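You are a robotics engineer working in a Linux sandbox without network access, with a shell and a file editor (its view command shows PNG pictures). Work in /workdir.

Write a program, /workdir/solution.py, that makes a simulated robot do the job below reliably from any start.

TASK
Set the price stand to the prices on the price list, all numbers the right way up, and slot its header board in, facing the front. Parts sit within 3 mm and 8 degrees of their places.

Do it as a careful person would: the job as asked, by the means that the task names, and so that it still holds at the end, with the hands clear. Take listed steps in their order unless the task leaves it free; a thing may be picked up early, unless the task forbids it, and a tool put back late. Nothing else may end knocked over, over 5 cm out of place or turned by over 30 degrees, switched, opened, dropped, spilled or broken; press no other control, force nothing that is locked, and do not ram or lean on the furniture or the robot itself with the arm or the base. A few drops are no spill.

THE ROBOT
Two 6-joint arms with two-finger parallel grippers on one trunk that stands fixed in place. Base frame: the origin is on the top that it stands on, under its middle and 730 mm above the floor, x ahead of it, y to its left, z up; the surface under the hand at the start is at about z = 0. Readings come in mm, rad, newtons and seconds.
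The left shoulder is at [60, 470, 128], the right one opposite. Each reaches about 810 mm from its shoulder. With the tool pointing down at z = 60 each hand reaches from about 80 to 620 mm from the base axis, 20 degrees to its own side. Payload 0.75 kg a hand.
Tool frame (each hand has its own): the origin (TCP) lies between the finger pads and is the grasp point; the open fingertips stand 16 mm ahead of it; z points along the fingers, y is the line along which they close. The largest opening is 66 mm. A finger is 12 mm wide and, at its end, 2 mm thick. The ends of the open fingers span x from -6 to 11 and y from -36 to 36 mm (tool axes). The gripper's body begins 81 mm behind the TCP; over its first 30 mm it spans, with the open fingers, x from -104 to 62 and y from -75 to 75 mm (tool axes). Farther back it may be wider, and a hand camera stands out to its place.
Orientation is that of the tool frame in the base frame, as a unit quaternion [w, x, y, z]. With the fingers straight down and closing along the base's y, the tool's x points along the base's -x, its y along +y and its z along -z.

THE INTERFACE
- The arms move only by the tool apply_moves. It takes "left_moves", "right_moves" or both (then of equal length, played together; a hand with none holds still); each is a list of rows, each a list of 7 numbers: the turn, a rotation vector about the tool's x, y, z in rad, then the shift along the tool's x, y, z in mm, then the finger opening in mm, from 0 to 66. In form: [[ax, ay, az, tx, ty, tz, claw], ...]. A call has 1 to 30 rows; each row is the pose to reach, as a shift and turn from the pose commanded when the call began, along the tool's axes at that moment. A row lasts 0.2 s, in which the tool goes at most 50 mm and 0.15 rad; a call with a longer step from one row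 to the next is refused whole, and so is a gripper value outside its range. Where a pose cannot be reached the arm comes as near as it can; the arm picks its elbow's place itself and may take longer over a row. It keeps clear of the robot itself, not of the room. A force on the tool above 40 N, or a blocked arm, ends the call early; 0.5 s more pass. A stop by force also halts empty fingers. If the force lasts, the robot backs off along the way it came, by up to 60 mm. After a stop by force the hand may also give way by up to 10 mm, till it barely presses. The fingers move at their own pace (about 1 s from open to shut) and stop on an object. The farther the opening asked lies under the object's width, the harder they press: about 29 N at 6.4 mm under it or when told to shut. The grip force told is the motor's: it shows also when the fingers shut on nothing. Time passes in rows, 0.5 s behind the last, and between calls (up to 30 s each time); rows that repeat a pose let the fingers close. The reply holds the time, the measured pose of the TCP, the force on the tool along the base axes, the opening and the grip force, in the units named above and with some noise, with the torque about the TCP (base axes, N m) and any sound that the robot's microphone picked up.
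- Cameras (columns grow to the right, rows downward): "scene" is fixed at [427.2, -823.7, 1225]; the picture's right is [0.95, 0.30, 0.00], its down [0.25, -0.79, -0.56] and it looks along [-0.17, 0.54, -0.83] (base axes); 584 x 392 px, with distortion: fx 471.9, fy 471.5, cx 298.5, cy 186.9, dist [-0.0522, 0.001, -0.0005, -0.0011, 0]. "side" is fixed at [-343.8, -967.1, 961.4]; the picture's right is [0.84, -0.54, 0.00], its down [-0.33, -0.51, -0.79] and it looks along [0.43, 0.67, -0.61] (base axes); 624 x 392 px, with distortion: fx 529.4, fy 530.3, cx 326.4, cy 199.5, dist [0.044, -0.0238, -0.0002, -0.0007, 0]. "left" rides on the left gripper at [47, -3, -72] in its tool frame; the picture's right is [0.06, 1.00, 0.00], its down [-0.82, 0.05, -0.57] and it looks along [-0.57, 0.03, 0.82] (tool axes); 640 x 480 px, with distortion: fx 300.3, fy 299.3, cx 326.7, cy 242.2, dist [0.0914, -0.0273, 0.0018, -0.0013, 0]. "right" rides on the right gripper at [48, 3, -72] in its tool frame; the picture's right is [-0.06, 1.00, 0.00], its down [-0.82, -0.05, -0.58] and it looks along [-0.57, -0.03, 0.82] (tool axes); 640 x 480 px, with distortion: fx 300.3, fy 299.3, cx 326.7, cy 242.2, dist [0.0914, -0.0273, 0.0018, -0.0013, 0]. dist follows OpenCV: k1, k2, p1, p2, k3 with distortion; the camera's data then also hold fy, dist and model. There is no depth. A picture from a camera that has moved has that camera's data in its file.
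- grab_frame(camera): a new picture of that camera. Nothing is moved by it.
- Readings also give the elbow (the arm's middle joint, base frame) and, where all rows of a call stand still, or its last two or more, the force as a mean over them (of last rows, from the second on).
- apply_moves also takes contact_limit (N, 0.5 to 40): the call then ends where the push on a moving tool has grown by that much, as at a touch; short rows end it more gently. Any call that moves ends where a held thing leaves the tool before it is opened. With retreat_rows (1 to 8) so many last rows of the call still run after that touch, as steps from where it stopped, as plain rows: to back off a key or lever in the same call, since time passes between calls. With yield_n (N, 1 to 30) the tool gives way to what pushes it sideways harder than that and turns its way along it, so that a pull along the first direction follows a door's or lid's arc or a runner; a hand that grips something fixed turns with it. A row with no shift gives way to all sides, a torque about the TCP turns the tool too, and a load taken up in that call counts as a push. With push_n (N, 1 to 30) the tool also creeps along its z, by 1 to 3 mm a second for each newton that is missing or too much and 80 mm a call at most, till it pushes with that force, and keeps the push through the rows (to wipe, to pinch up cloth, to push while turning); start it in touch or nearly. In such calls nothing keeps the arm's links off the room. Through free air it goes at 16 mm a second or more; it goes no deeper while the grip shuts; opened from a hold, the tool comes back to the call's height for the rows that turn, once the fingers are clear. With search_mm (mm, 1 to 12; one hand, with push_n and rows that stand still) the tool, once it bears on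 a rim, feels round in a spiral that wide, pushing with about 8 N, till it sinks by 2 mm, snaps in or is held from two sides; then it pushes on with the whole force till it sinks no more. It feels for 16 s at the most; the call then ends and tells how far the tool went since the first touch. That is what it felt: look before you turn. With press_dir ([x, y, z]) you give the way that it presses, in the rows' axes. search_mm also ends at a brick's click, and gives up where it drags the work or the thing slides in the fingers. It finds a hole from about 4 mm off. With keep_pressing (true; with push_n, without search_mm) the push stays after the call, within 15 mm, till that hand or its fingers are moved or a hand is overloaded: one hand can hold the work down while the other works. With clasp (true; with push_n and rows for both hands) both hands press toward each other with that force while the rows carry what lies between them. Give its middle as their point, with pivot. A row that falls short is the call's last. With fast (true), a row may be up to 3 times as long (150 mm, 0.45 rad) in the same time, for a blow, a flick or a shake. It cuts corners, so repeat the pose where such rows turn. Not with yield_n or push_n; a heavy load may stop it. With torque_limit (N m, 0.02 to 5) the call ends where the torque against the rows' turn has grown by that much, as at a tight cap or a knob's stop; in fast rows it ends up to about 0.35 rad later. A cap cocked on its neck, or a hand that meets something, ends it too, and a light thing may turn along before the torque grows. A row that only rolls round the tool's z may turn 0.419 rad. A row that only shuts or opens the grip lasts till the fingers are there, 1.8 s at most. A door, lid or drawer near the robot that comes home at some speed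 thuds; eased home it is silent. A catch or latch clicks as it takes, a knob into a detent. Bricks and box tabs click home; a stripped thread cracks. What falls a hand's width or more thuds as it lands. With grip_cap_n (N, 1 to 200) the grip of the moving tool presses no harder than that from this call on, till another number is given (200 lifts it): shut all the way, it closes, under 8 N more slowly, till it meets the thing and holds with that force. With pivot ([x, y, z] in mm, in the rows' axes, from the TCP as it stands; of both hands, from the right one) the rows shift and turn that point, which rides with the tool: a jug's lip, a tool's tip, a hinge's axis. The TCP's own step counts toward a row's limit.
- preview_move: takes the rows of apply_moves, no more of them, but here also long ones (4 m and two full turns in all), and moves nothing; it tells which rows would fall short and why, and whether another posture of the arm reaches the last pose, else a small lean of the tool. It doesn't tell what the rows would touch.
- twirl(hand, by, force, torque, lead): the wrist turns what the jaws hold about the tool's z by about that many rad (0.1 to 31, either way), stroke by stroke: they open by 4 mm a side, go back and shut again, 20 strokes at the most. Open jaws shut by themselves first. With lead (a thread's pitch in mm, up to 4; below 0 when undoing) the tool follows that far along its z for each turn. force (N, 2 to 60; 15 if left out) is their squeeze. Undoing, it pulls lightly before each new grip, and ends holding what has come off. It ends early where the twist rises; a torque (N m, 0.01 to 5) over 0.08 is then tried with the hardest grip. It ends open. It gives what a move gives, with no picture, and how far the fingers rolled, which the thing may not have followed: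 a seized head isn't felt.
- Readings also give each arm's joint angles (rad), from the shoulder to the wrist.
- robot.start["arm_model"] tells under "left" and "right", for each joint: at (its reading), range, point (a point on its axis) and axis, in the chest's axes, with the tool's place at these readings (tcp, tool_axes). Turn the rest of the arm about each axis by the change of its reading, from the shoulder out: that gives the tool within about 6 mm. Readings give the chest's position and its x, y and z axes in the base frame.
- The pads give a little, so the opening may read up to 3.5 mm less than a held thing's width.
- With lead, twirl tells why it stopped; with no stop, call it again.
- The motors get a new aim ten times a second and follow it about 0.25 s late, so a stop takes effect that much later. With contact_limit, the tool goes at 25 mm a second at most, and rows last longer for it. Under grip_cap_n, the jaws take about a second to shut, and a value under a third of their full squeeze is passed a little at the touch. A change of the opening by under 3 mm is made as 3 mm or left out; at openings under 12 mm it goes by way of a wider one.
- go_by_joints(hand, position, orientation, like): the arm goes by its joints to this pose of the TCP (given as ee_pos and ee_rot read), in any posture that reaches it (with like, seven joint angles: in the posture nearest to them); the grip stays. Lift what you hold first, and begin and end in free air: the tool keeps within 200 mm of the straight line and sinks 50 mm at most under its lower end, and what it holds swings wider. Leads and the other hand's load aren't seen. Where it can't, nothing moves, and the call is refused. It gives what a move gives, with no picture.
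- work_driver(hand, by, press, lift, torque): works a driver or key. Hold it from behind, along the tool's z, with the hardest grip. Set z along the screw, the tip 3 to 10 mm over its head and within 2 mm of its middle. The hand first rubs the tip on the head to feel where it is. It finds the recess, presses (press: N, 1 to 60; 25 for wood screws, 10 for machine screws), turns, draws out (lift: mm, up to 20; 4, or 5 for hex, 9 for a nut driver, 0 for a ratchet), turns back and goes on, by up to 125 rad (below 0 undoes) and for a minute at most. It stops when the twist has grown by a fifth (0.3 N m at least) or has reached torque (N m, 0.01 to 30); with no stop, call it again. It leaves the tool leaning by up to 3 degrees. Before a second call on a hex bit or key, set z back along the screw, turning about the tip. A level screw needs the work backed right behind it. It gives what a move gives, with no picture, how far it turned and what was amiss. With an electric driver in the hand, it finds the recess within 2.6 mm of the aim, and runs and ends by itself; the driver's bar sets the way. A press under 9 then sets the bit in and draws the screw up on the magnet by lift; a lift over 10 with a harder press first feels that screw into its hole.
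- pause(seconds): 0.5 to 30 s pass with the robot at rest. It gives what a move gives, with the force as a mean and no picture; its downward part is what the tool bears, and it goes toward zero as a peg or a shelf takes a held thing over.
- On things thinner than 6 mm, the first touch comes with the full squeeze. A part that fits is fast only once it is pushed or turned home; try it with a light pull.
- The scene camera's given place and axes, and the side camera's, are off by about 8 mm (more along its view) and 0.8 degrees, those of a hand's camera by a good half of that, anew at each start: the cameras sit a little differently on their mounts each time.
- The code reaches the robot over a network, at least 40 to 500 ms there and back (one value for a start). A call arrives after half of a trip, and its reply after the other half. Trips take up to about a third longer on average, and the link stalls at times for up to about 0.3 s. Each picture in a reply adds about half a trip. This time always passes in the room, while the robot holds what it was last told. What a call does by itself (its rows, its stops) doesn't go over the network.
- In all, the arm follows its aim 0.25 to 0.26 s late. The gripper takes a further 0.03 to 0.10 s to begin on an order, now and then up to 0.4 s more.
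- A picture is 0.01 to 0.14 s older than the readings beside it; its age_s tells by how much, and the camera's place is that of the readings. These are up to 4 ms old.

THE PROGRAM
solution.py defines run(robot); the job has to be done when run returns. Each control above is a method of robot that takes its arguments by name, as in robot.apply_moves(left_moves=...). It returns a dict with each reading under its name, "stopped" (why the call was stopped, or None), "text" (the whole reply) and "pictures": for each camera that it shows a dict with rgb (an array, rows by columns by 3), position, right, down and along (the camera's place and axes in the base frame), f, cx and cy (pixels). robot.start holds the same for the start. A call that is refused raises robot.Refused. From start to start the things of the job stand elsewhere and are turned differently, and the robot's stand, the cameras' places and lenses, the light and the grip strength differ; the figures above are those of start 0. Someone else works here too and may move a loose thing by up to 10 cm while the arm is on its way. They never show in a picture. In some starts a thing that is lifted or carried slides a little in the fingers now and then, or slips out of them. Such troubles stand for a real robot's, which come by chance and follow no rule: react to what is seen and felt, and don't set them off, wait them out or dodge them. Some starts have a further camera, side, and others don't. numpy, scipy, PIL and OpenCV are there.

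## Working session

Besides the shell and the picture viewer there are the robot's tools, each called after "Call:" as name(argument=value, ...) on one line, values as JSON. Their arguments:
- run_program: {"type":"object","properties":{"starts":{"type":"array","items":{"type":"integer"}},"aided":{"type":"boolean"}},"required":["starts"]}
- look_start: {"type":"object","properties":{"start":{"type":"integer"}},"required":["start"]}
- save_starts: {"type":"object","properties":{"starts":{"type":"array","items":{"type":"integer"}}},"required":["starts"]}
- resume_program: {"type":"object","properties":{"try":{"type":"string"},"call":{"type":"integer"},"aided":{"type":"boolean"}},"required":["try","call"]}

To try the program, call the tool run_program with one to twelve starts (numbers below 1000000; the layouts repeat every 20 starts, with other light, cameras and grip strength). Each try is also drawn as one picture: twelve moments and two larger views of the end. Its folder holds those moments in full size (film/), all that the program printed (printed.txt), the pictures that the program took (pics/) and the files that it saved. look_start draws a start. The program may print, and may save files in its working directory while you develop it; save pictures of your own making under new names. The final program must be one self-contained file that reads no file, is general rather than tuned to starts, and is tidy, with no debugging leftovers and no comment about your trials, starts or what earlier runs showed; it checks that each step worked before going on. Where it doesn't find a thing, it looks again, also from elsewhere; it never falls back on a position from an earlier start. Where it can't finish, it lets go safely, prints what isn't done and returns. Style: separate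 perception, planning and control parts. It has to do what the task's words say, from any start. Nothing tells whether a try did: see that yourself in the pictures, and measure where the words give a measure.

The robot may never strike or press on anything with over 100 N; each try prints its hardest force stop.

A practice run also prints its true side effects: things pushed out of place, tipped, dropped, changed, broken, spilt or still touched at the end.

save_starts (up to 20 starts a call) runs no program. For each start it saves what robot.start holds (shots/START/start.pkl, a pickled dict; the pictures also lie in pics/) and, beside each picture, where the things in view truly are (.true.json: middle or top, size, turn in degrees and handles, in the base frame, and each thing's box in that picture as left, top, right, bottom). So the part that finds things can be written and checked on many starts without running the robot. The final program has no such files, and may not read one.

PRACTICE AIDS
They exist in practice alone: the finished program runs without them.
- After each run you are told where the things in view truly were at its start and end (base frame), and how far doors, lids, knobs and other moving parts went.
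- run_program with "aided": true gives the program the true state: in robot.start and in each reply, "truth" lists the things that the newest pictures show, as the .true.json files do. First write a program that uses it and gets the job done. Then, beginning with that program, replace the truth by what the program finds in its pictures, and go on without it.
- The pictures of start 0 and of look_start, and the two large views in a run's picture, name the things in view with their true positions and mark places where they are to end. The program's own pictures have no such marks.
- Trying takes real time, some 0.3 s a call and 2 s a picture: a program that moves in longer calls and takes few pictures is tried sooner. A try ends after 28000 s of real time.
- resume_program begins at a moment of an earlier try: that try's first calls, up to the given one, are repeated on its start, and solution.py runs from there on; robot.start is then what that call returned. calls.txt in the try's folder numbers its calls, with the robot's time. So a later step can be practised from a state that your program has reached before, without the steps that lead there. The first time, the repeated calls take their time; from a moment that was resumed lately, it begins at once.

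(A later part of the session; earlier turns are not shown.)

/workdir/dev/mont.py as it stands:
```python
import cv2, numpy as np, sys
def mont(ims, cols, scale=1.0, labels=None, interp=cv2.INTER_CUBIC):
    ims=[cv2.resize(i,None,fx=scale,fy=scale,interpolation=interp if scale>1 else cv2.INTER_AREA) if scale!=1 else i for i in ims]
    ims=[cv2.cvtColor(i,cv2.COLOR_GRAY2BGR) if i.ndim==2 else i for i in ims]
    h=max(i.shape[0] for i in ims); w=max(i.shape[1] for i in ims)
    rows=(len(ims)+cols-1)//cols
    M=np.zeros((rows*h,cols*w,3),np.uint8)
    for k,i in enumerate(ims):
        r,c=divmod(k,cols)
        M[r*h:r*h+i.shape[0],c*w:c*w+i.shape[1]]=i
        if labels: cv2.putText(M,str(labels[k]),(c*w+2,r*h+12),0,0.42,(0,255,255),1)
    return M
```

View /workdir/v/a.png

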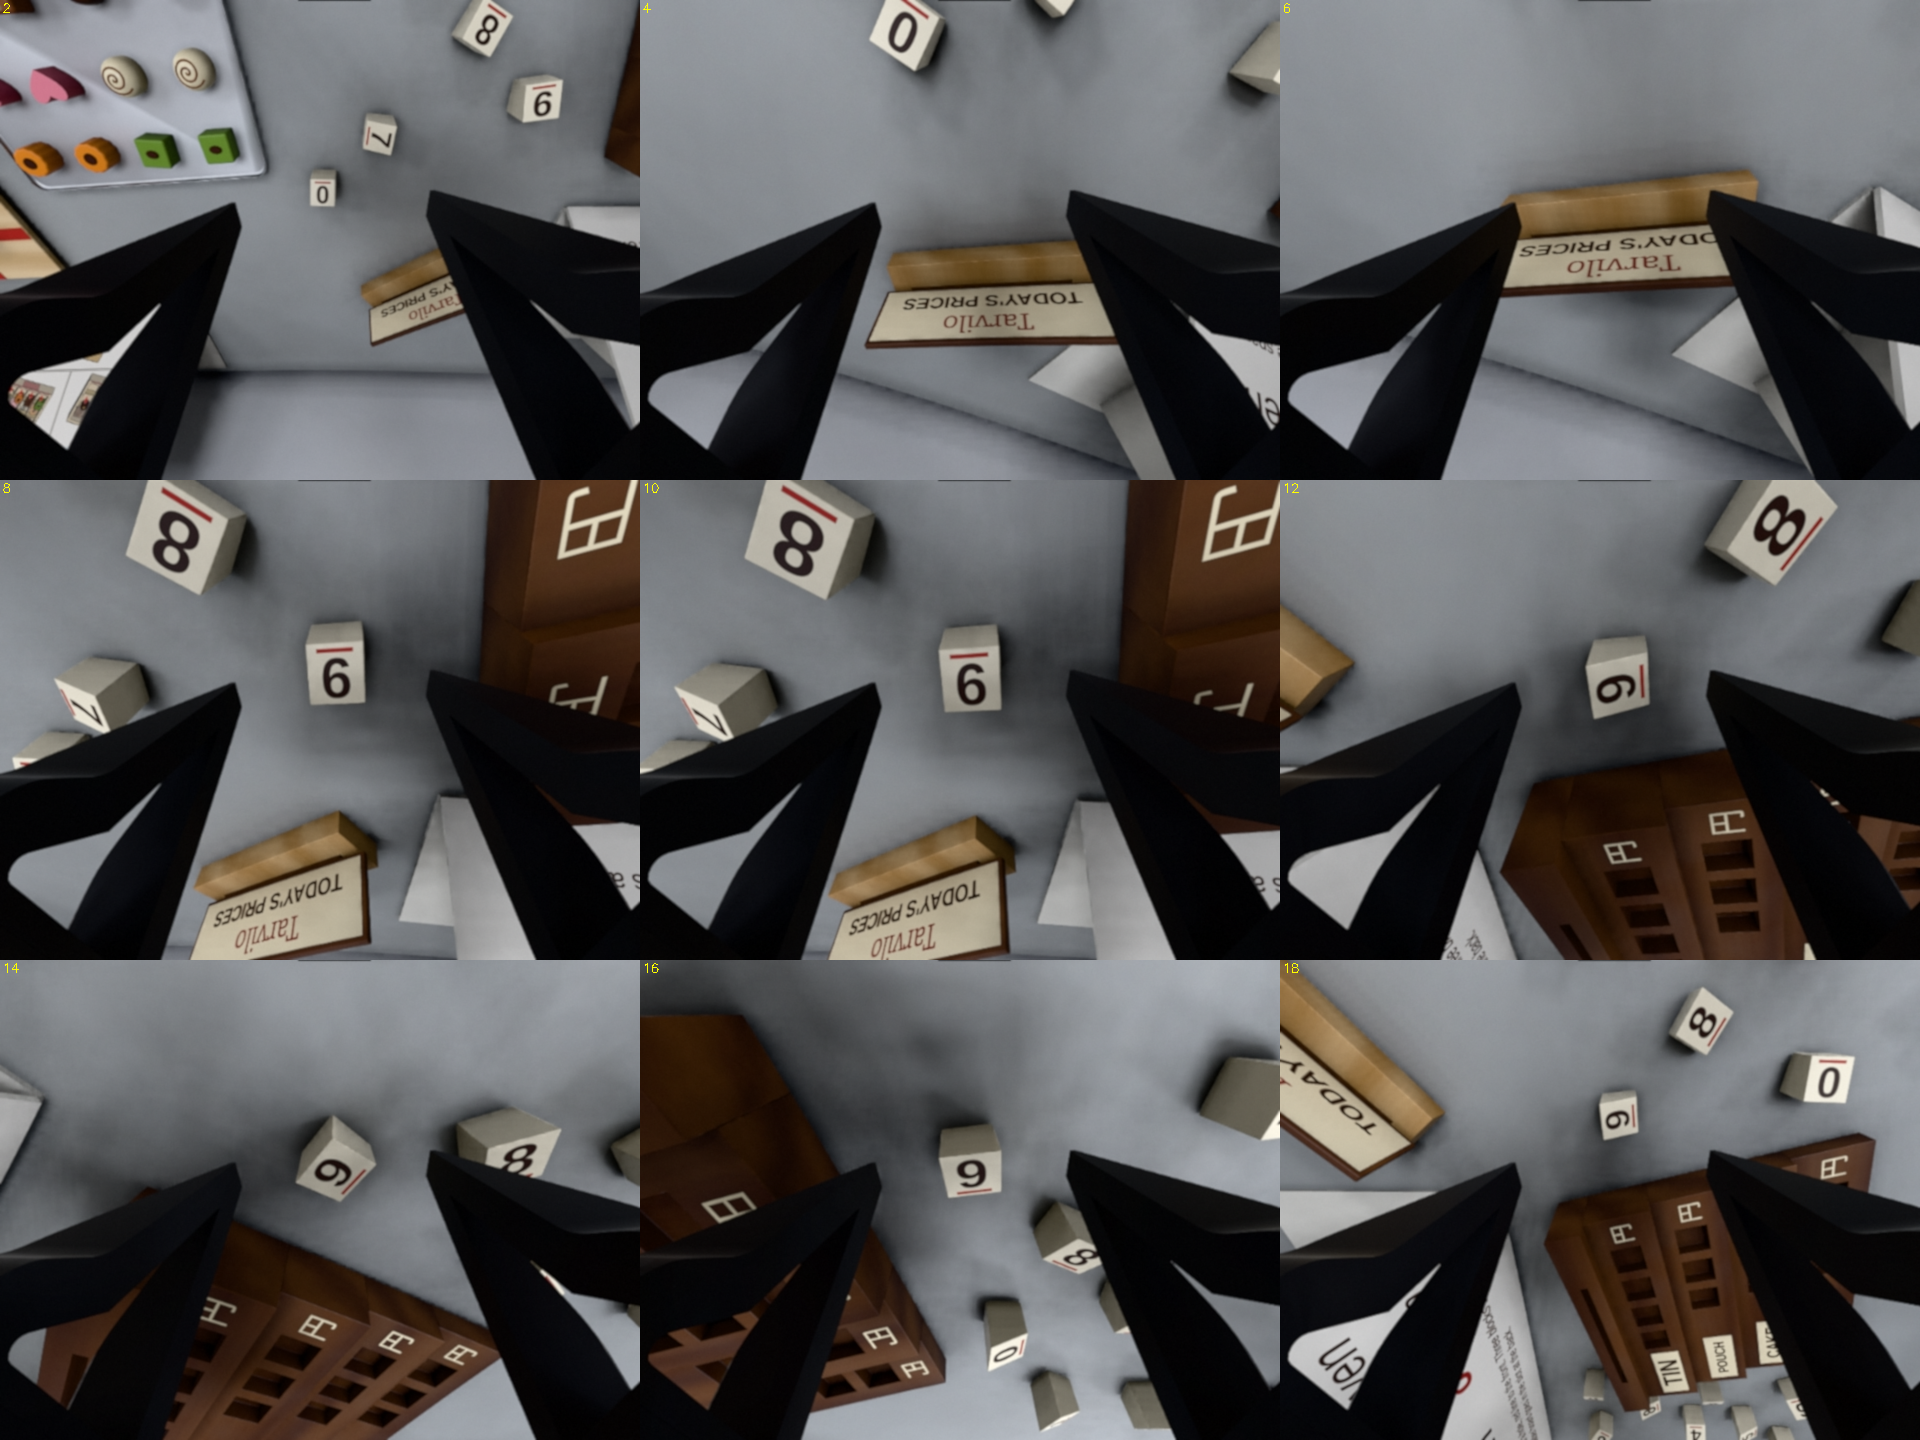

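View /workdir/v/b.png

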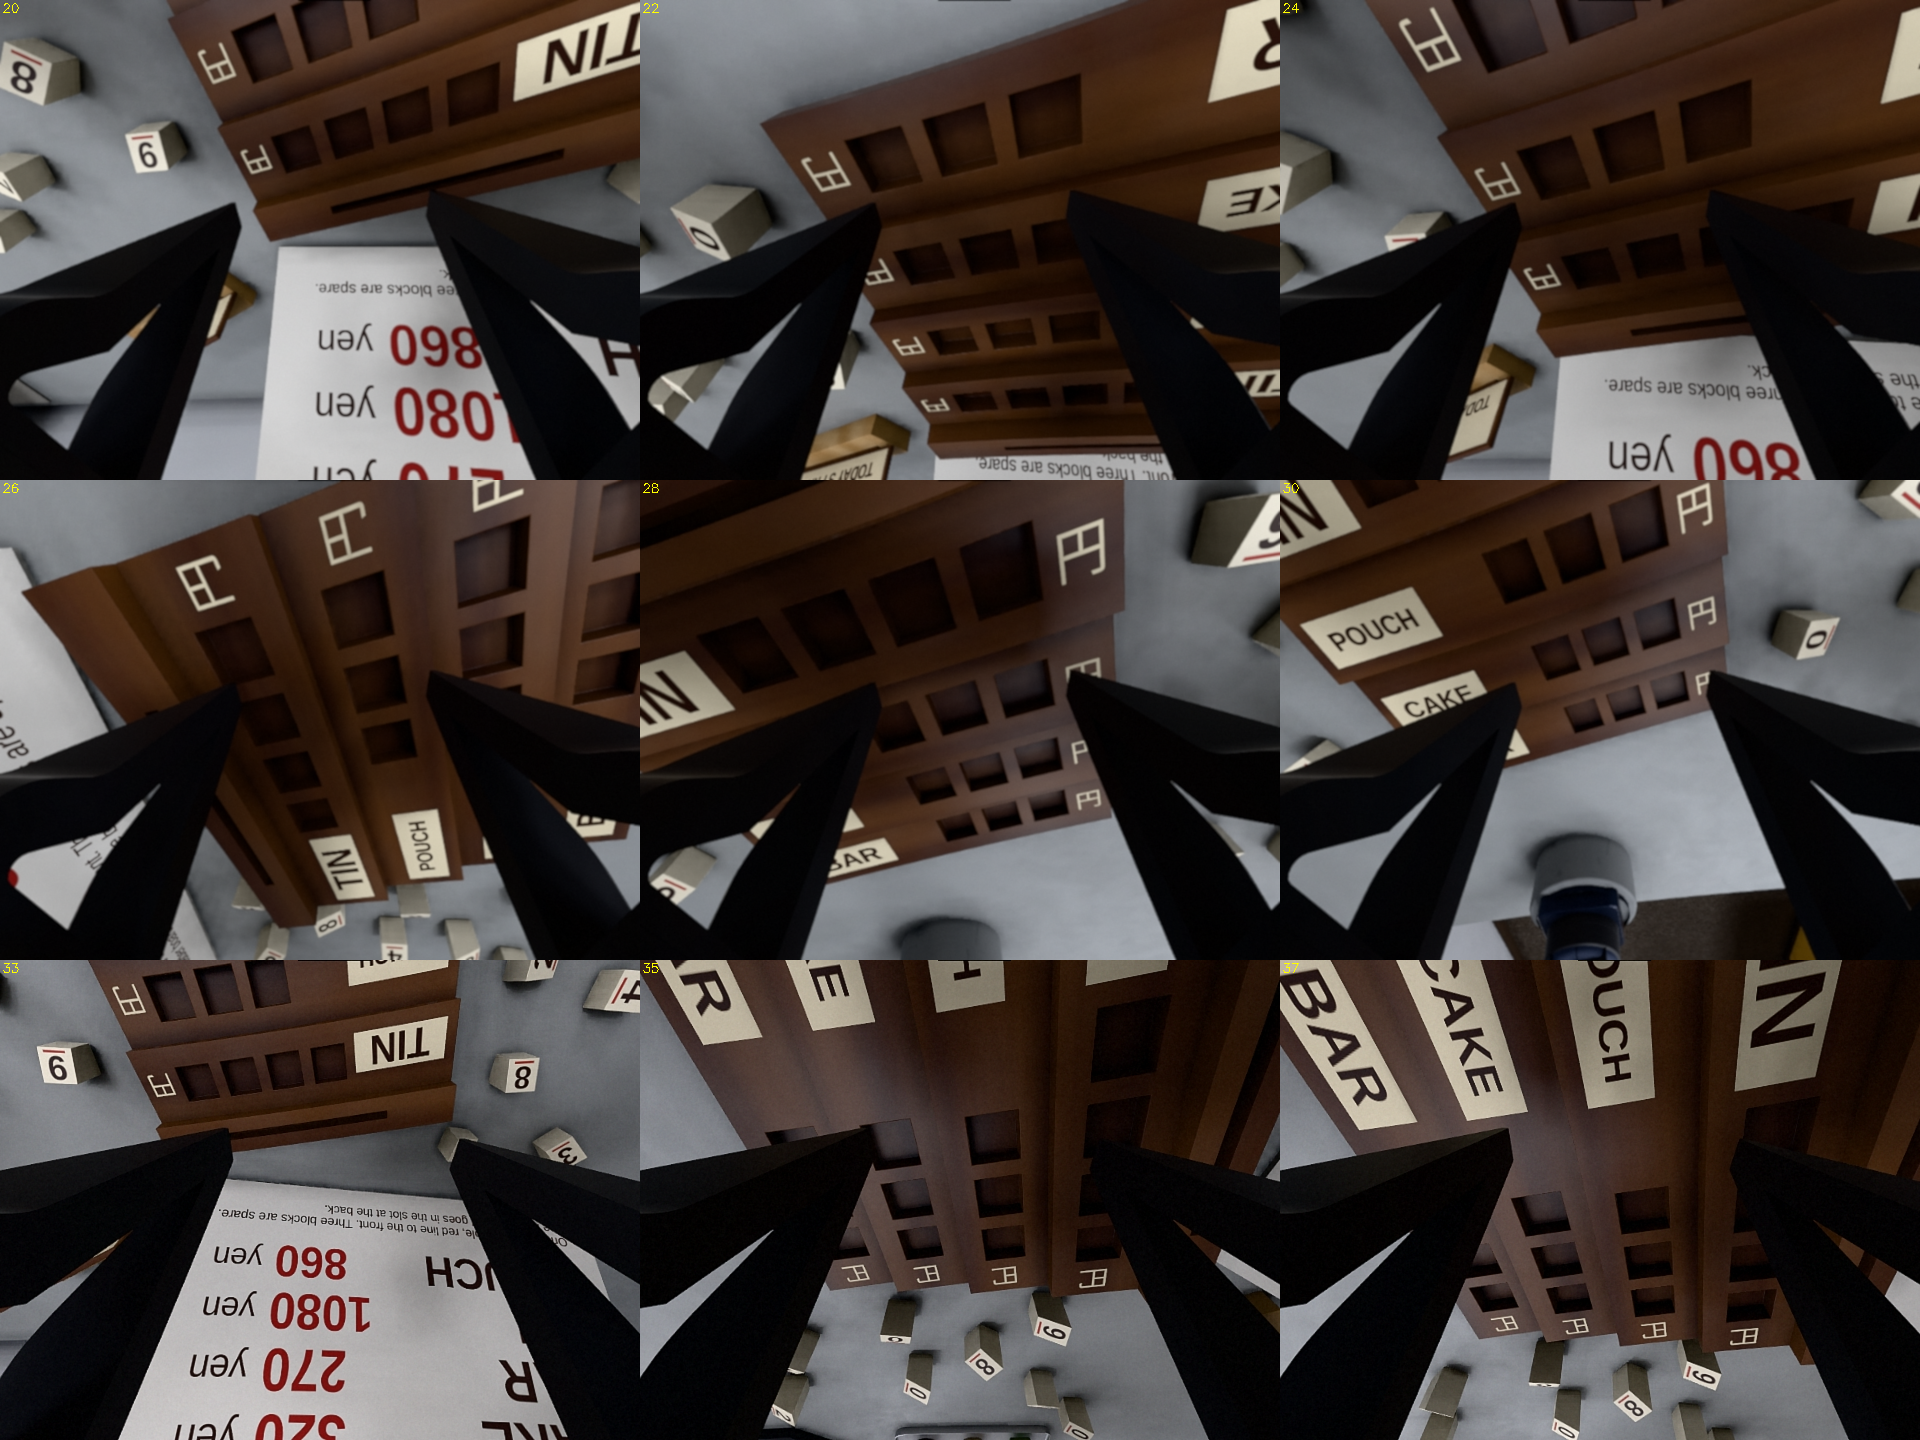

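```bash
cd /workdir; cat > dev/geo.py <<'E'
import numpy as np, cv2, pickle
from scipy.spatial.transform import Rotation as Rot
from scipy import ndimage as ndi
def pose(R,t):
    T=np.eye(4); T[:3,:3]=R; T[:3,3]=t; return T
def rz(d): return Rot.from_euler('z',d,degrees=True).as_matrix()
def inv(T): return pose(T[:3,:3].T,-T[:3,:3].T@T[:3,3])
def ex(v): return pose(Rot.from_rotvec(v[:3]).as_matrix(),v[3:6])
def lg(T): return np.r_[Rot.from_matrix(T[:3,:3]).as_rotvec(),T[:3,3]]
def ap(T,P): return np.asarray(P)@T[:3,:3].T+T[:3,3]
def campose(p):
    R=np.c_[p['right'],p['down'],p['along']]; u,_,v=np.linalg.svd(R); return pose(u@v,p['position'])
def proj(p,P):
    x=P[...,0]/P[...,2]; y=P[...,1]/P[...,2]; k1,k2,p1,p2,k3=p['dist']; r=x*x+y*y
    s=1+k1*r+k2*r*r
    return np.stack([p['f']*(x*s+2*p1*x*y+p2*(r+2*x*x))+p['cx'],p['fy']*(y*s+p1*(r+2*y*y)+2*p2*x*y)+p['cy']],-1)
def samp(im,uv): return ndi.map_coordinates(im,[uv[...,1],uv[...,0]],order=1,mode='nearest')
E
cat > dev/fit0.py <<'E'
import sys; sys.path.insert(0,'dev')
from geo import *
from scipy.optimize import least_squares
L=pickle.load(open('runs/003_start2/log.pkl','rb'))
pic=lambda i:list(L[i][1]['pictures'].values())[0]
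names='d z0 dz hx hp hw hy lx0 lx1 lw ly sy sl sw'.split()
g0=np.array([48,14,10,66,32,24,24,-100,-40,28,24,96,100,7.])
def pts(g):
    d,z0,dz,hx,hp,hw,hy,lx0,lx1,lw,ly,sy,sl,sw=g
    H=lambda r,k,sx,s:[hx-k*hp+sx*hw/2,-109+r*d+hy+s*hw/2,z0+r*dz]
    Lb=lambda r,sx,s:[lx1 if sx>0 else lx0,-109+r*d+ly+s*lw/2,z0+r*dz]
    C=lambda r,sx:[108*sx,-109+r*d,z0+r*dz if r<4 else 56]
    S=lambda sx,s:[sx*sl/2,sy+s*sw/2,56]
    return {20:[(H(3,0,1,-1),(271,135)),(H(3,0,-1,-1),(312,120)),(H(3,0,-1,1),(320,160)),(H(3,0,1,1),(283,172)),(S(1,-1),(331,207)),(S(-1,-1),(563,149)),(S(-1,1),(563,157)),(S(1,1),(333,213)),([108,109,56],(271,241)),(C(4,1),(253,208)),(C(3,1),(218,127)),(C(2,1),(167,18)),(Lb(3,1,-1),(519,43)),(Lb(3,1,1),(514,100))],
    22:[(C(0,1),(121,124)),(H(0,0,1,-1),(205,143)),(H(0,0,-1,-1),(262,125)),(H(0,0,-1,1),(281,181)),(H(0,0,1,1),(227,195)),(H(0,2,1,-1),(369,96)),(H(0,2,-1,-1),(440,74)),(H(0,2,-1,1),(442,141)),(H(0,2,1,1),(379,157)),(Lb(0,1,1),(568,103)),(Lb(1,1,-1),(565,181)),(Lb(1,1,1),(558,231))],
    30:[(Lb(2,-1,1),(20,142)),(Lb(2,1,1),(133,106)),(Lb(2,1,-1),(162,155)),(Lb(2,-1,-1),(62,189)),(H(2,2,-1,1),(202,75)),(H(2,2,1,1),(248,58)),(H(2,2,1,-1),(265,109)),(H(2,2,-1,-1),(225,123)),(H(0,0,-1,1),(363,200)),(H(0,0,1,1),(395,190)),(H(0,0,1,-1),(396,219)),(H(0,0,-1,-1),(366,229))],
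    33:[(Lb(3,1,-1),(353,73)),(Lb(3,-1,-1),(446,57)),(Lb(3,-1,1),(443,98)),(Lb(3,1,1),(357,112)),(C(3,1),(127,93)),(C(3,-1),(461,38)),([-108,109,56],(453,161)),(S(-1,-1),(387,151))]}
ids=[20,22,30,33]
S=pose(rz(-80),[275,-7,0])
T0={i:inv(campose(pic(i)))@S for i in ids}
def res(x):
    P=pts(x[:14]); out=[(x[:14]-g0)*0.02]
    for k,i in enumerate(ids):
        T=ex(x[14+6*k:20+6*k])@T0[i]
        out.append((proj(pic(i),ap(T,[a for a,b in P[i]]))-[b for a,b in P[i]]).ravel())
    return np.concatenate(out)
r=least_squares(res,np.r_[g0,np.zeros(24)],loss='soft_l1')
print(dict(zip(names,r.x[:14].round(1).tolist())),np.abs(r.fun).max(),r.fun.std())
print((r.x[14:].reshape(-1,6)*[57.3,57.3,57.3,1,1,1]).round(1))
E
python3 dev/fit0.py
```

```text
{'d': 47.9, 'z0': 28.8, 'dz': 6.0, 'hx': 70.5, 'hp': 30.9, 'hw': 22.5, 'hy': 23.1, 'lx0': -99.7, 'lx1': -41.2, 'lw': 24.0, 'ly': 19.6, 'sy': 96.6, 'sl': 121.6, 'sw': 4.5} 4.611802129836974 1.3340149779430548
[[  2.9   3.8  -2.   -5.8   4.5   9.4]
 [  0.3   1.7  -1.3  -3.5  -3.1  14.6]
 [ -6.4  -1.6  -5.4   8.7 -12.4  24. ]
 [  0.3   1.5  -1.2   6.1   1.3  -9.6]]
```

```bash
cd /workdir; cat > dev/fit1.py <<'E'
import sys; sys.path.insert(0,'dev')
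from geo import *
from mont import mont
from scipy.optimize import least_squares
L=pickle.load(open('runs/003_start2/log.pkl','rb'))
pic=lambda i:list(L[i][1]['pictures'].values())[0]
names='d z0 dz hx hp hw hy lx0 lx1 lw ly sy sl sw hw2 bl bh'.split()
g0=np.array([48,20,8,70,31,23,23,-100,-41,24,20,96.5,122,6.,23,0,0])
def model(g):
    d,z0,dz,hx,hp,hw,hy,lx0,lx1,lw,ly,sy,sl,sw,hw2,bl,bh=g
    P=[];N=[];K=[]
    def seg(a,b,n,k,m):
        t=(np.arange(m)+1)/(m+1); P.extend(np.outer(1-t,a)+np.outer(t,b)); N.extend([n]*m); K.extend([k]*m)
    def rect(x0,x1,y0,y1,z,s,k,mx,my):
        seg([x0,y0,z],[x1,y0,z],[0,s,0,1,0,0],k,mx);seg([x0,y1,z],[x1,y1,z],[0,-s,0,1,0,0],k,mx)
        seg([x0,y0,z],[x0,y1,z],[s,0,0,0,1,0],k,my);seg([x1,y0,z],[x1,y1,z],[-s,0,0,0,1,0],k,my)
    for r in range(4):
        y=-109+r*d; z=z0+r*dz
        for k in range(4 if r==3 else 3): rect(hx-k*hp-hw/2,hx-k*hp+hw/2,y+hy-hw2/2,y+hy+hw2/2,z,-1,0,5,5)
        rect(lx0,lx1,y+ly-lw/2,y+ly+lw/2,z,1,1,12,5)
        for s in(-1,1): seg([108*s,y,z],[108*s,y+d,z],[s,0,0,0,1,0],2,8)
    for s in(-1,1): seg([108*s,-109+4*d,56],[108*s,109,56],[s,0,0,0,1,0],2,4); seg([108*s,-109,0],[108*s,109,0],[s,0,0,0,1,0],3,25)
    seg([-108,-109,z0],[108,-109,z0],[0,-1,0,1,0,0],2,25);seg([-108,-109,0],[108,-109,0],[0,-1,0,1,0,0],3,25)
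    seg([-108,109,56],[108,109,56],[0,1,0,1,0,0],2,25)
    rect(-sl/2,sl/2,sy-sw/2,sy+sw/2,56,-1,0,20,1)
    N=np.array(N,float)
    return np.array(P),N[:,:3],N[:,3:],np.array(K)
def hidden(P,c,g):
    d,z0,dz=g[:3]; h=np.zeros(len(P),bool); D=c-P
    for r in range(5):
        lo=np.array([-107.7,-108.7+r*d,0]); hi=np.array([107.7,108.7,(z0+r*dz if r<4 else 56)-.3])
        a=(lo-P)/D;b=(hi-P)/D; t0=np.minimum(a,b).max(1); t1=np.maximum(a,b).min(1); h|=(t0<t1)&(t1>0)
    return h
def fmask(h):
    ims=[pic(i)['rgb'].max(2) for i,(t,r) in enumerate(L) if t[0]=='pic' and t[1]==h]
    m=cv2.GaussianBlur(np.median(ims[:18],0).astype(np.float32) if h=='right' else ims[0].astype(np.float32),(0,0),2)<30
    m[:165]=0
    m=cv2.morphologyEx(m.astype(np.uint8),cv2.MORPH_OPEN,np.ones((9,9)))
    return cv2.dilate(m,np.ones((21,21)))
FM={h:fmask(h) for h in('left','right')}
def measure(i,T,g,R):
    p=pic(i); P,N,Tn,K=model(g); c=inv(T)[:3,3]
    Pc=ap(T,P); uv=proj(p,Pc); t=proj(p,ap(T,P+Tn*.1))-uv; t/=np.linalg.norm(t,axis=1)[:,None]
    n=np.c_[-t[:,1],t[:,0]]; n*=np.sign((n*(proj(p,ap(T,P+N*.1))-uv)).sum(1))[:,None]
    front=((c-P)*N).sum(1)>0
    ok=(Pc[:,2]>20)&(np.abs(Pc[:,:2]/Pc[:,2:]).max(1)<1.2)&(uv[:,0]>6)&(uv[:,0]<633)&(uv[:,1]>6)&(uv[:,1]<473)&~hidden(P,c,g)&~((K==2)&front)&~((K==3)&~front)
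    ok&=samp(FM[L[i][0][1]],uv)<.5
    s=np.arange(-R-1,R+1.01,.5)
    G=uv[:,None,None]+s[None,:,None,None]*n[:,None,None]+np.arange(-2,3)[None,None,:,None]*t[:,None,None]
    im=cv2.GaussianBlur(p['rgb'].astype(np.float32),(0,0),.8)
    A=np.where((K==0)[:,None],samp(im[...,0]+im[...,1],G).mean(2)*2,samp(im[...,2],G).mean(2))
    D=A[:,2:]-A[:,:-2]; j=D[:,1:-1].argmax(1)+1; r=np.arange(len(j)); a,b,c2=D[r,j-1],D[r,j],D[r,j+1]
    off=s[j+1]+.5*np.clip(.5*(a-c2)/np.minimum(a-2*b+c2,-1e-6),-1,1)
    ok&=(b>6)&(b>=a)&(b>=c2)
    return ok,uv+off[:,None]*n,n
ids=[20,22,30,33,24,26,28,35,37,18,12,14]
S=pose(rz(-80),[275,-7,0])
T={i:inv(campose(pic(i)))@S for i in ids}
for i,v in zip(ids,[[2.9,3.8,-2.,-5.8,4.5,4.4],[0.3,1.7,-1.3,-3.5,-3.1,6.6],[-6.4,-1.6,-5.4,8.7,-12.4,20.],[0.3,1.5,-1.2,6.1,1.3,-9.6]]): T[i]=ex(np.array(v)/[57.3,57.3,57.3,1,1,1])@T[i]
g=g0.copy()
for it,R in enumerate([16,16,14,12,12,10,8,8,6,6,4,4,3,2,2]):
    M={i:measure(i,T[i],g,R) for i in ids}
    def res(x):
        P,_,_,K=model(x[:len(g)]); out=[(x[:len(g)]-g)*(30 if it<2 else .3)]
        for k,i in enumerate(ids):
            ok,uv,n=M[i]
            out.append(((proj(pic(i),ap(ex(x[len(g)+6*k:][:6])@T[i],P[ok]))-uv[ok])*n[ok]).sum(1)+np.where(K[ok]==0,x[len(g)-1],x[len(g)-2]))
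        return np.concatenate(out)
    r=least_squares(res,np.r_[g,np.zeros(6*len(ids))],loss='cauchy',f_scale=R/5,x_scale='jac',max_nfev=15)
    g=r.x[:len(g)]
    for k,i in enumerate(ids): T[i]=ex(r.x[len(g)+6*k:][:6])@T[i]
print(dict(zip(names,g.round(2).tolist())),np.median(np.abs(r.fun)))
ims=[]
for i in ids:
    ok,uv,n=M[i]; e=((proj(pic(i),ap(T[i],model(g)[0][ok]))-uv[ok])*n[ok]).sum(1)
    E=S@inv(T[i]); C=campose(pic(i))
    print(i,ok.sum(),np.median(np.abs(e)).round(2),'true-read rot(base)',Rot.from_matrix(E[:3,:3]@C[:3,:3].T).as_rotvec(degrees=True).round(1),(E-C)[:3,3].round(1))
pickle.dump((g,T),open('dev/standfit.pkl','wb'))
E
time python3 dev/fit1.py
```

```text
{'d': 48.01, 'z0': 16.59, 'dz': 9.35, 'hx': 70.01, 'hp': 31.05, 'hw': 23.21, 'hy': 23.79, 'lx0': -101.67, 'lx1': -41.27, 'lw': 24.09, 'ly': 19.93, 'sy': 100.91, 'sl': 45.29, 'sw': 16.16, 'hw2': 23.13, 'bl': -0.34, 'bh': -0.29} 0.1561404622246188
20 208 0.4 true-read rot(base) [-2.4 -4.7 -4.1] [-13.8   9.3   0.3]
22 348 0.34 true-read rot(base) [-1.4 -4.5 -2.4] [-13.1   7.3  -0.9]
30 293 0.35 true-read rot(base) [-0.9 -4.8 -3.9] [5.7 2.1 7.8]
33 268 0.18 true-read rot(base) [ 0.3 -2.  -1.7] [ -1.4  -8.7 -12.1]
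24 186 0.32 true-read rot(base) [-2.2 -4.6 -3. ] [-13.3   8.4  -0.3]
26 340 0.43 true-read rot(base) [-1.7 -4.9 -3. ] [-8.1 -0.7  5.9]
28 124 0.47 true-read rot(base) [-0.6 -7.5 -3.1] [-17.1   1.    8.7]
35 282 0.23 true-read rot(base) [ 0.2 -2.7 -2.1] [ -9.5 -11.5 -11.5]
37 311 0.21 true-read rot(base) [ 0.2 -2.7 -2.3] [ -8.8 -11.2 -11.2]
18 332 0.4 true-read rot(base) [-2.7 -4.7 -3.1] [-7.7 -2.   7.8]
12 139 0.41 true-read rot(base) [-2.2 -4.1 -2.2] [-6.1 -2.1  6.6]
14 229 0.39 true-read rot(base) [-1.9 -4.  -2.2] [-0.8 -1.   8.8]
real	0m31.923s
user	0m50.167s
sys	0m0.112s
```

```bash
cd /workdir; cat > dev/rect1.py <<'E'
import sys; sys.path.insert(0,'dev')
from geo import *
from mont import mont
L=pickle.load(open('runs/003_start2/log.pkl','rb'))
pic=lambda i:list(L[i][1]['pictures'].values())[0]
g,T=pickle.load(open('dev/standfit.pkl','rb'))
def rect(i,x0,x1,y0,y1,z,s=6):
    X,Y=np.meshgrid(np.arange(x0,x1,1/s),np.arange(y1,y0,-1/s))
    uv=proj(pic(i),ap(T[i],np.stack([X,Y,X*0+z],-1))).astype(np.float32)
    im=cv2.remap(pic(i)['rgb'][...,::-1].copy(),uv[...,0],uv[...,1],cv2.INTER_CUBIC)
    im=(255*(im/255.)**.55).astype(np.uint8)
    for x in range(-110,111,10):
        for y in range(-110,121,10): cv2.circle(im,(int((x-x0)*s),int((y1-y)*s)),1,(0,255,0) if x%50 and y%50 else (255,255,0),-1)
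    return im
cv2.imwrite('v/a.png',np.vstack([rect(20,-115,115,75,115,56),rect(33,-115,115,75,115,56),rect(18,-115,115,75,115,56),rect(26,-115,115,75,115,56),rect(30,-115,115,-15,38,35.3)]))
E
python3 dev/rect1.py
```

```text
(no output)
```

View /workdir/v/a.png

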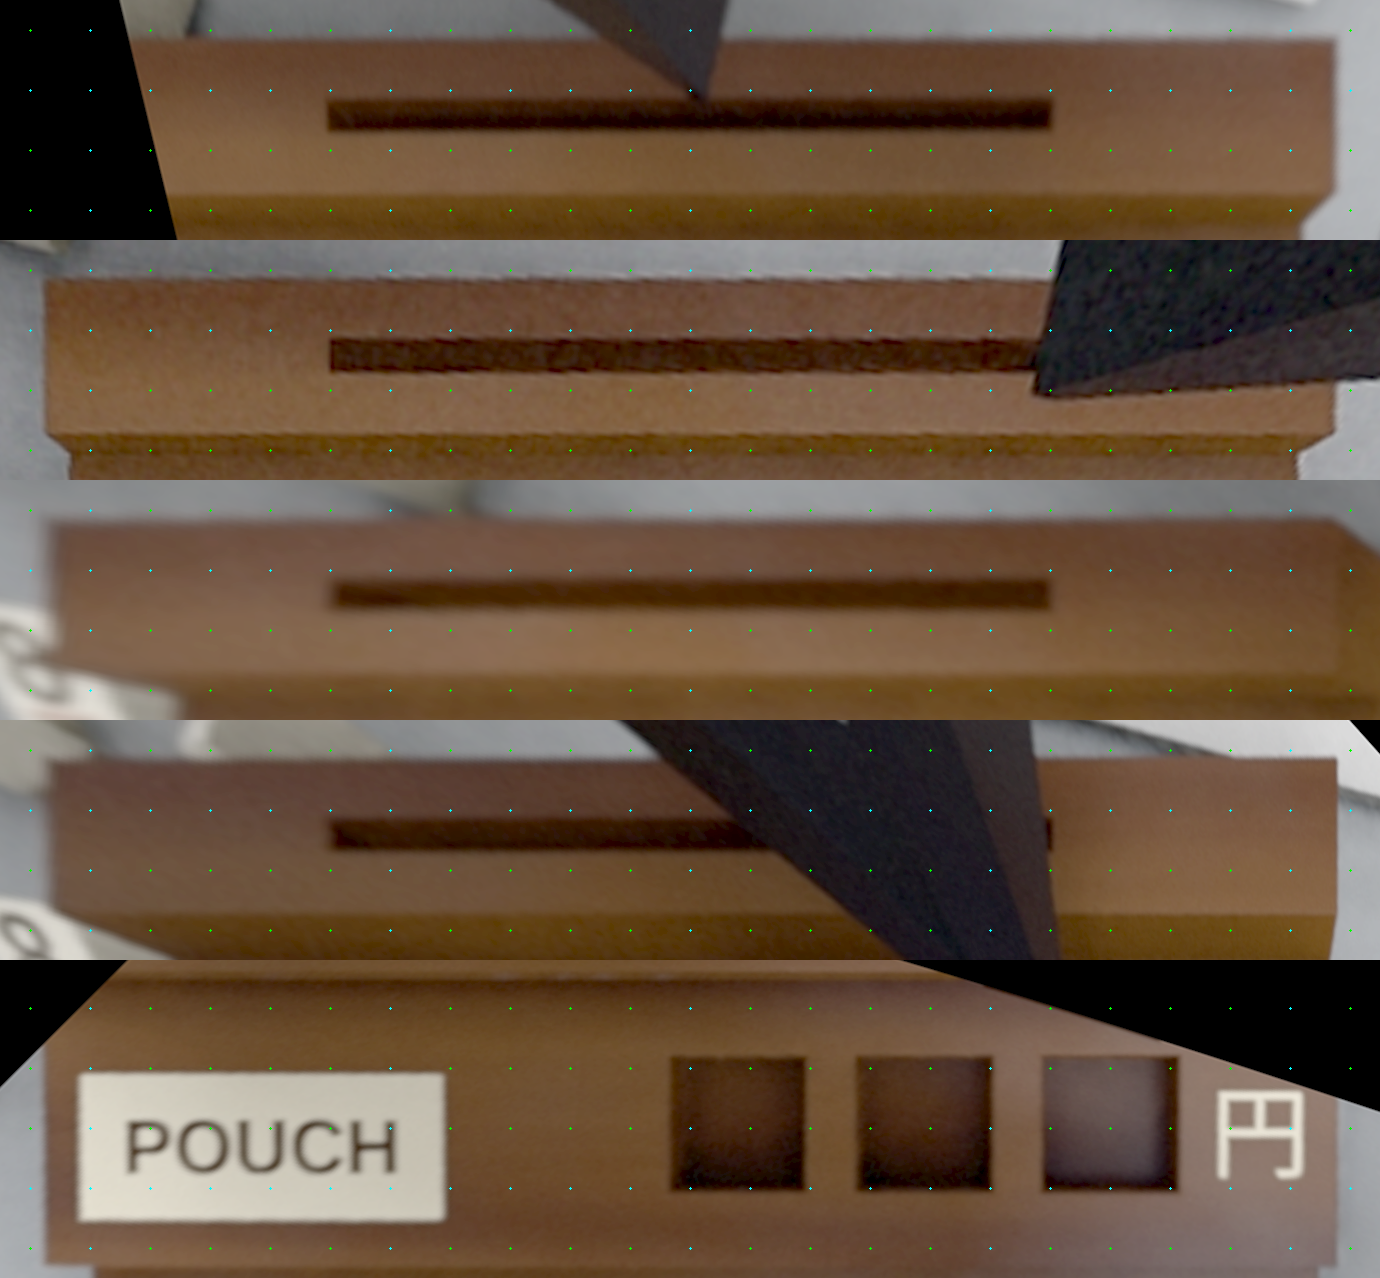

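```bash
cd /workdir; cat > dev/fit2.py <<'E'
import sys; sys.path.insert(0,'dev')
from geo import *
from mont import mont
from scipy.optimize import least_squares
L=pickle.load(open('runs/003_start2/log.pkl','rb'))
pic=lambda i:list(L[i][1]['pictures'].values())[0]
def V(g):
    hf,hb,b=g
    return np.array([[-11,-11,0],[11,-11,0],[11,11,0],[-11,11,0],[-11,-11,hf],[11,-11,hf],[11,11,hb],[-11,11,hb]],float)
F=[(0,3,2,1),(4,5,6,7),(0,1,5,4),(1,2,6,5),(2,3,7,6),(3,0,4,7)]
E={}
for k,f in enumerate(F):
    for a,b in zip(f,f[1:]+f[:1]): E.setdefault((min(a,b),max(a,b)),[]).append(k)
cl={10:{5:(299,167),4:(360,163),7:(361,229),6:(304,232),1:(302,148),0:(357,145)},16:{3:(300,168),2:(353,164),7:(298,197),6:(362,193),4:(305,238),5:(360,236)}}
g=np.array([20,32,0.])
T={}
B=pose(rz(-89),[345,-165,0])
for i in cl:
    T0=inv(campose(pic(i)))@B
    r=least_squares(lambda x:(proj(pic(i),ap(T0@ex(x),V(g)[list(cl[i])]))-list(cl[i].values())).ravel(),np.zeros(6)); T[i,0]=T0@ex(r.x)
_,TS=pickle.load(open('dev/standfit.pkl','rb')); S=pose(rz(-80),[275,-7,0])
for i in(12,14): T[i,0]=TS[i]@inv(S)@B
B8=pose(rz(-123),[298,-209,0])
for i in(12,10,14): T[i,1]=T[i,0]@inv(B)@B8
def measure(i,T,g,R):
    p=pic(i);v=V(g);c=inv(T)[:3,3]
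    vis=[np.cross(v[f[1]]-v[f[0]],v[f[2]]-v[f[1]])@(c-v[f[0]])>0 for f in F]
    W=[];U=[];NN=[];SS=[]
    im=cv2.GaussianBlur(p['rgb'].astype(np.float32),(0,0),.7)[...,0]
    cen=proj(p,ap(T,v.mean(0)))
    for (a,b),(f1,f2) in E.items():
        if not(vis[f1] or vis[f2]): continue
        for t in np.linspace(.15,.85,8):
            w=np.zeros(8);w[a]=1-t;w[b]=t
            uv=proj(p,ap(T,w@v));d=proj(p,ap(T,v[b]))-proj(p,ap(T,v[a]));d/=np.linalg.norm(d);n=np.array([-d[1],d[0]]); n*=np.sign(n@(uv-cen))
            if uv[1]<4 or uv[0]>635: continue
            s=np.arange(-R-1,R+1.01,.1);A=samp(im,uv+s[:,None]*n)
            if A.min()<30: continue
            D=np.abs(A[10:]-A[:-10]);j=D.argmax()
            if D[j]>4: W.append(w);U.append(uv+s[j+5]*n);NN.append(n);SS.append(vis[f1]!=vis[f2])
    return np.array(W),np.array(U),np.array(NN),np.array(SS)
ks=list(T)
for it,R in enumerate([6,5,4,3,3,2,2,1.5]):
    M={k:measure(k[0],T[k],g,R) for k in ks}
    def res(x):
        return np.concatenate([(x[:3]-g)*(10 if it<1 else .1)]+[((proj(pic(k[0]),ap(T[k]@ex(x[3+6*j:9+6*j]),M[k][0]@V(x[:3])))-M[k][1])*M[k][2]).sum(1)+x[2]*M[k][3] for j,k in enumerate(ks)])
    r=least_squares(res,np.r_[g,np.zeros(6*len(ks))],loss='cauchy',f_scale=R/4,x_scale='jac')
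    g=r.x[:3]
    for j,k in enumerate(ks): T[k]=T[k]@ex(r.x[3+6*j:9+6*j])
print(g,np.median(abs(r.fun)))
ims=[];fs=[]
for k in ks:
    p=pic(k[0]);uv=proj(p,ap(T[k],V(g)));c=uv.mean(0);s=260/np.ptp(uv,axis=0).max()/1.2
    A=np.array([[s,0,130-s*c[0]],[0,s,130-s*c[1]]]);im=cv2.warpAffine(p['rgb'][...,::-1].copy(),A,(260,260),flags=cv2.INTER_CUBIC)
    for u in uv: cv2.circle(im,tuple(np.round(A@np.r_[u,1]).astype(int)),1,(0,255,0),-1)
    ims.append(im)
    X,Y=np.meshgrid(np.arange(-13,13,.1),np.arange(13,-13,-.1));uv=proj(p,ap(T[k],np.stack([X,Y,g[0]+(Y+11)/22*(g[1]-g[0])],-1))).astype(np.float32)
    fs.append(cv2.remap(p['rgb'][...,::-1].copy(),uv[...,0],uv[...,1],cv2.INTER_CUBIC))
cv2.imwrite('v/a.png',mont(ims+fs,7))
E
python3 dev/fit2.py
```

```text
[20.30551957 27.28290145 -0.34446336] 0.24206542314433638
```

View /workdir/v/a.png

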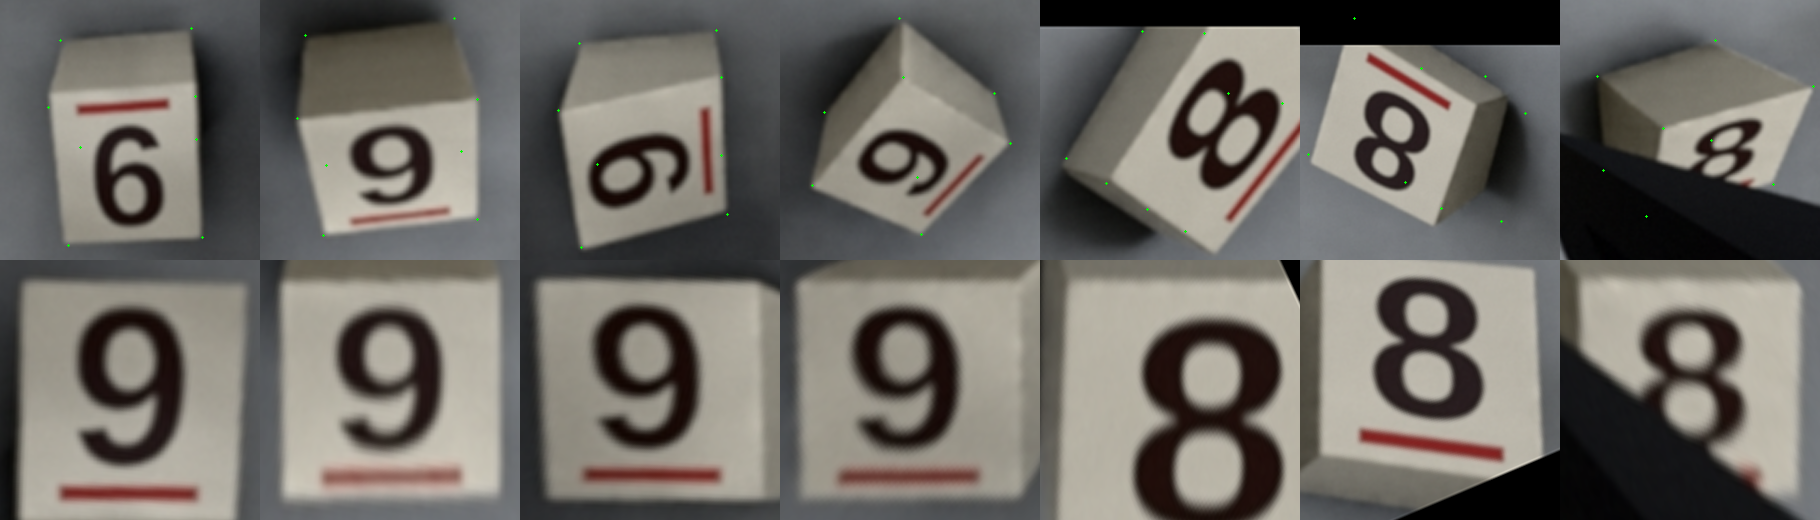

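```bash
cd /workdir; python3 - <<'E'
s=open('dev/fit2.py').read()
a,b=s.split("ims=[];fs=[]")
loop=a[a.index("for it,R in"):]
new=a+'''
cl2={0:{1:(61,42),0:(190,31),5:(51,95),4:(194,81),6:(65,243),7:(202,237)},1:{3:(46,37),2:(191,22),7:(38,119),6:(217,99),4:(64,235),5:(218,217)},2:{6:(40,111),5:(201,76),4:(207,210),7:(62,249),2:(60,44),1:(195,31)},3:{6:(124,77),2:(121,20),7:(31,186),5:(230,143),4:(141,234),1:(213,95),3:(46,112)},5:{4:(177,104),7:(135,226),6:(10,162),0:(207,93),3:(181,182)}}
g1=np.array([22,32,0.])
for j,c2 in cl2.items():
    k=ks[j];p=pic(k[0]);uv=proj(p,ap(T[k],V(g)));c=uv.mean(0);s=260/np.ptp(uv,axis=0).max()/1.2
    U=(np.array(list(c2.values()))-130)/s+c
    r=least_squares(lambda x:(proj(p,ap(T[k]@ex(x),V(g1)[list(c2)]))-U).ravel(),np.zeros(6)); T[k]=T[k]@ex(r.x); print(r.fun.std())
ks=[ks[j] for j in cl2]; g=g1
'''+loop.replace("[6,5,4,3,3,2,2,1.5]","[2,2,1.5,1.5,1,1]")+"ims=[];fs=[]"+b.replace("ims+fs,7","ims+fs,5")
open('dev/fit2b.py','w').write(new)
E
python3 dev/fit2b.py
```

```text
[20.30551957 27.28290145 -0.34446336] 0.24206542314433638
0.596295347111639
0.3041901333943833
0.5033410785412871
0.26142392172205053
0.6249164185833364
[21.86299787 30.87611235 -0.04488612] 0.1482797891456999
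```

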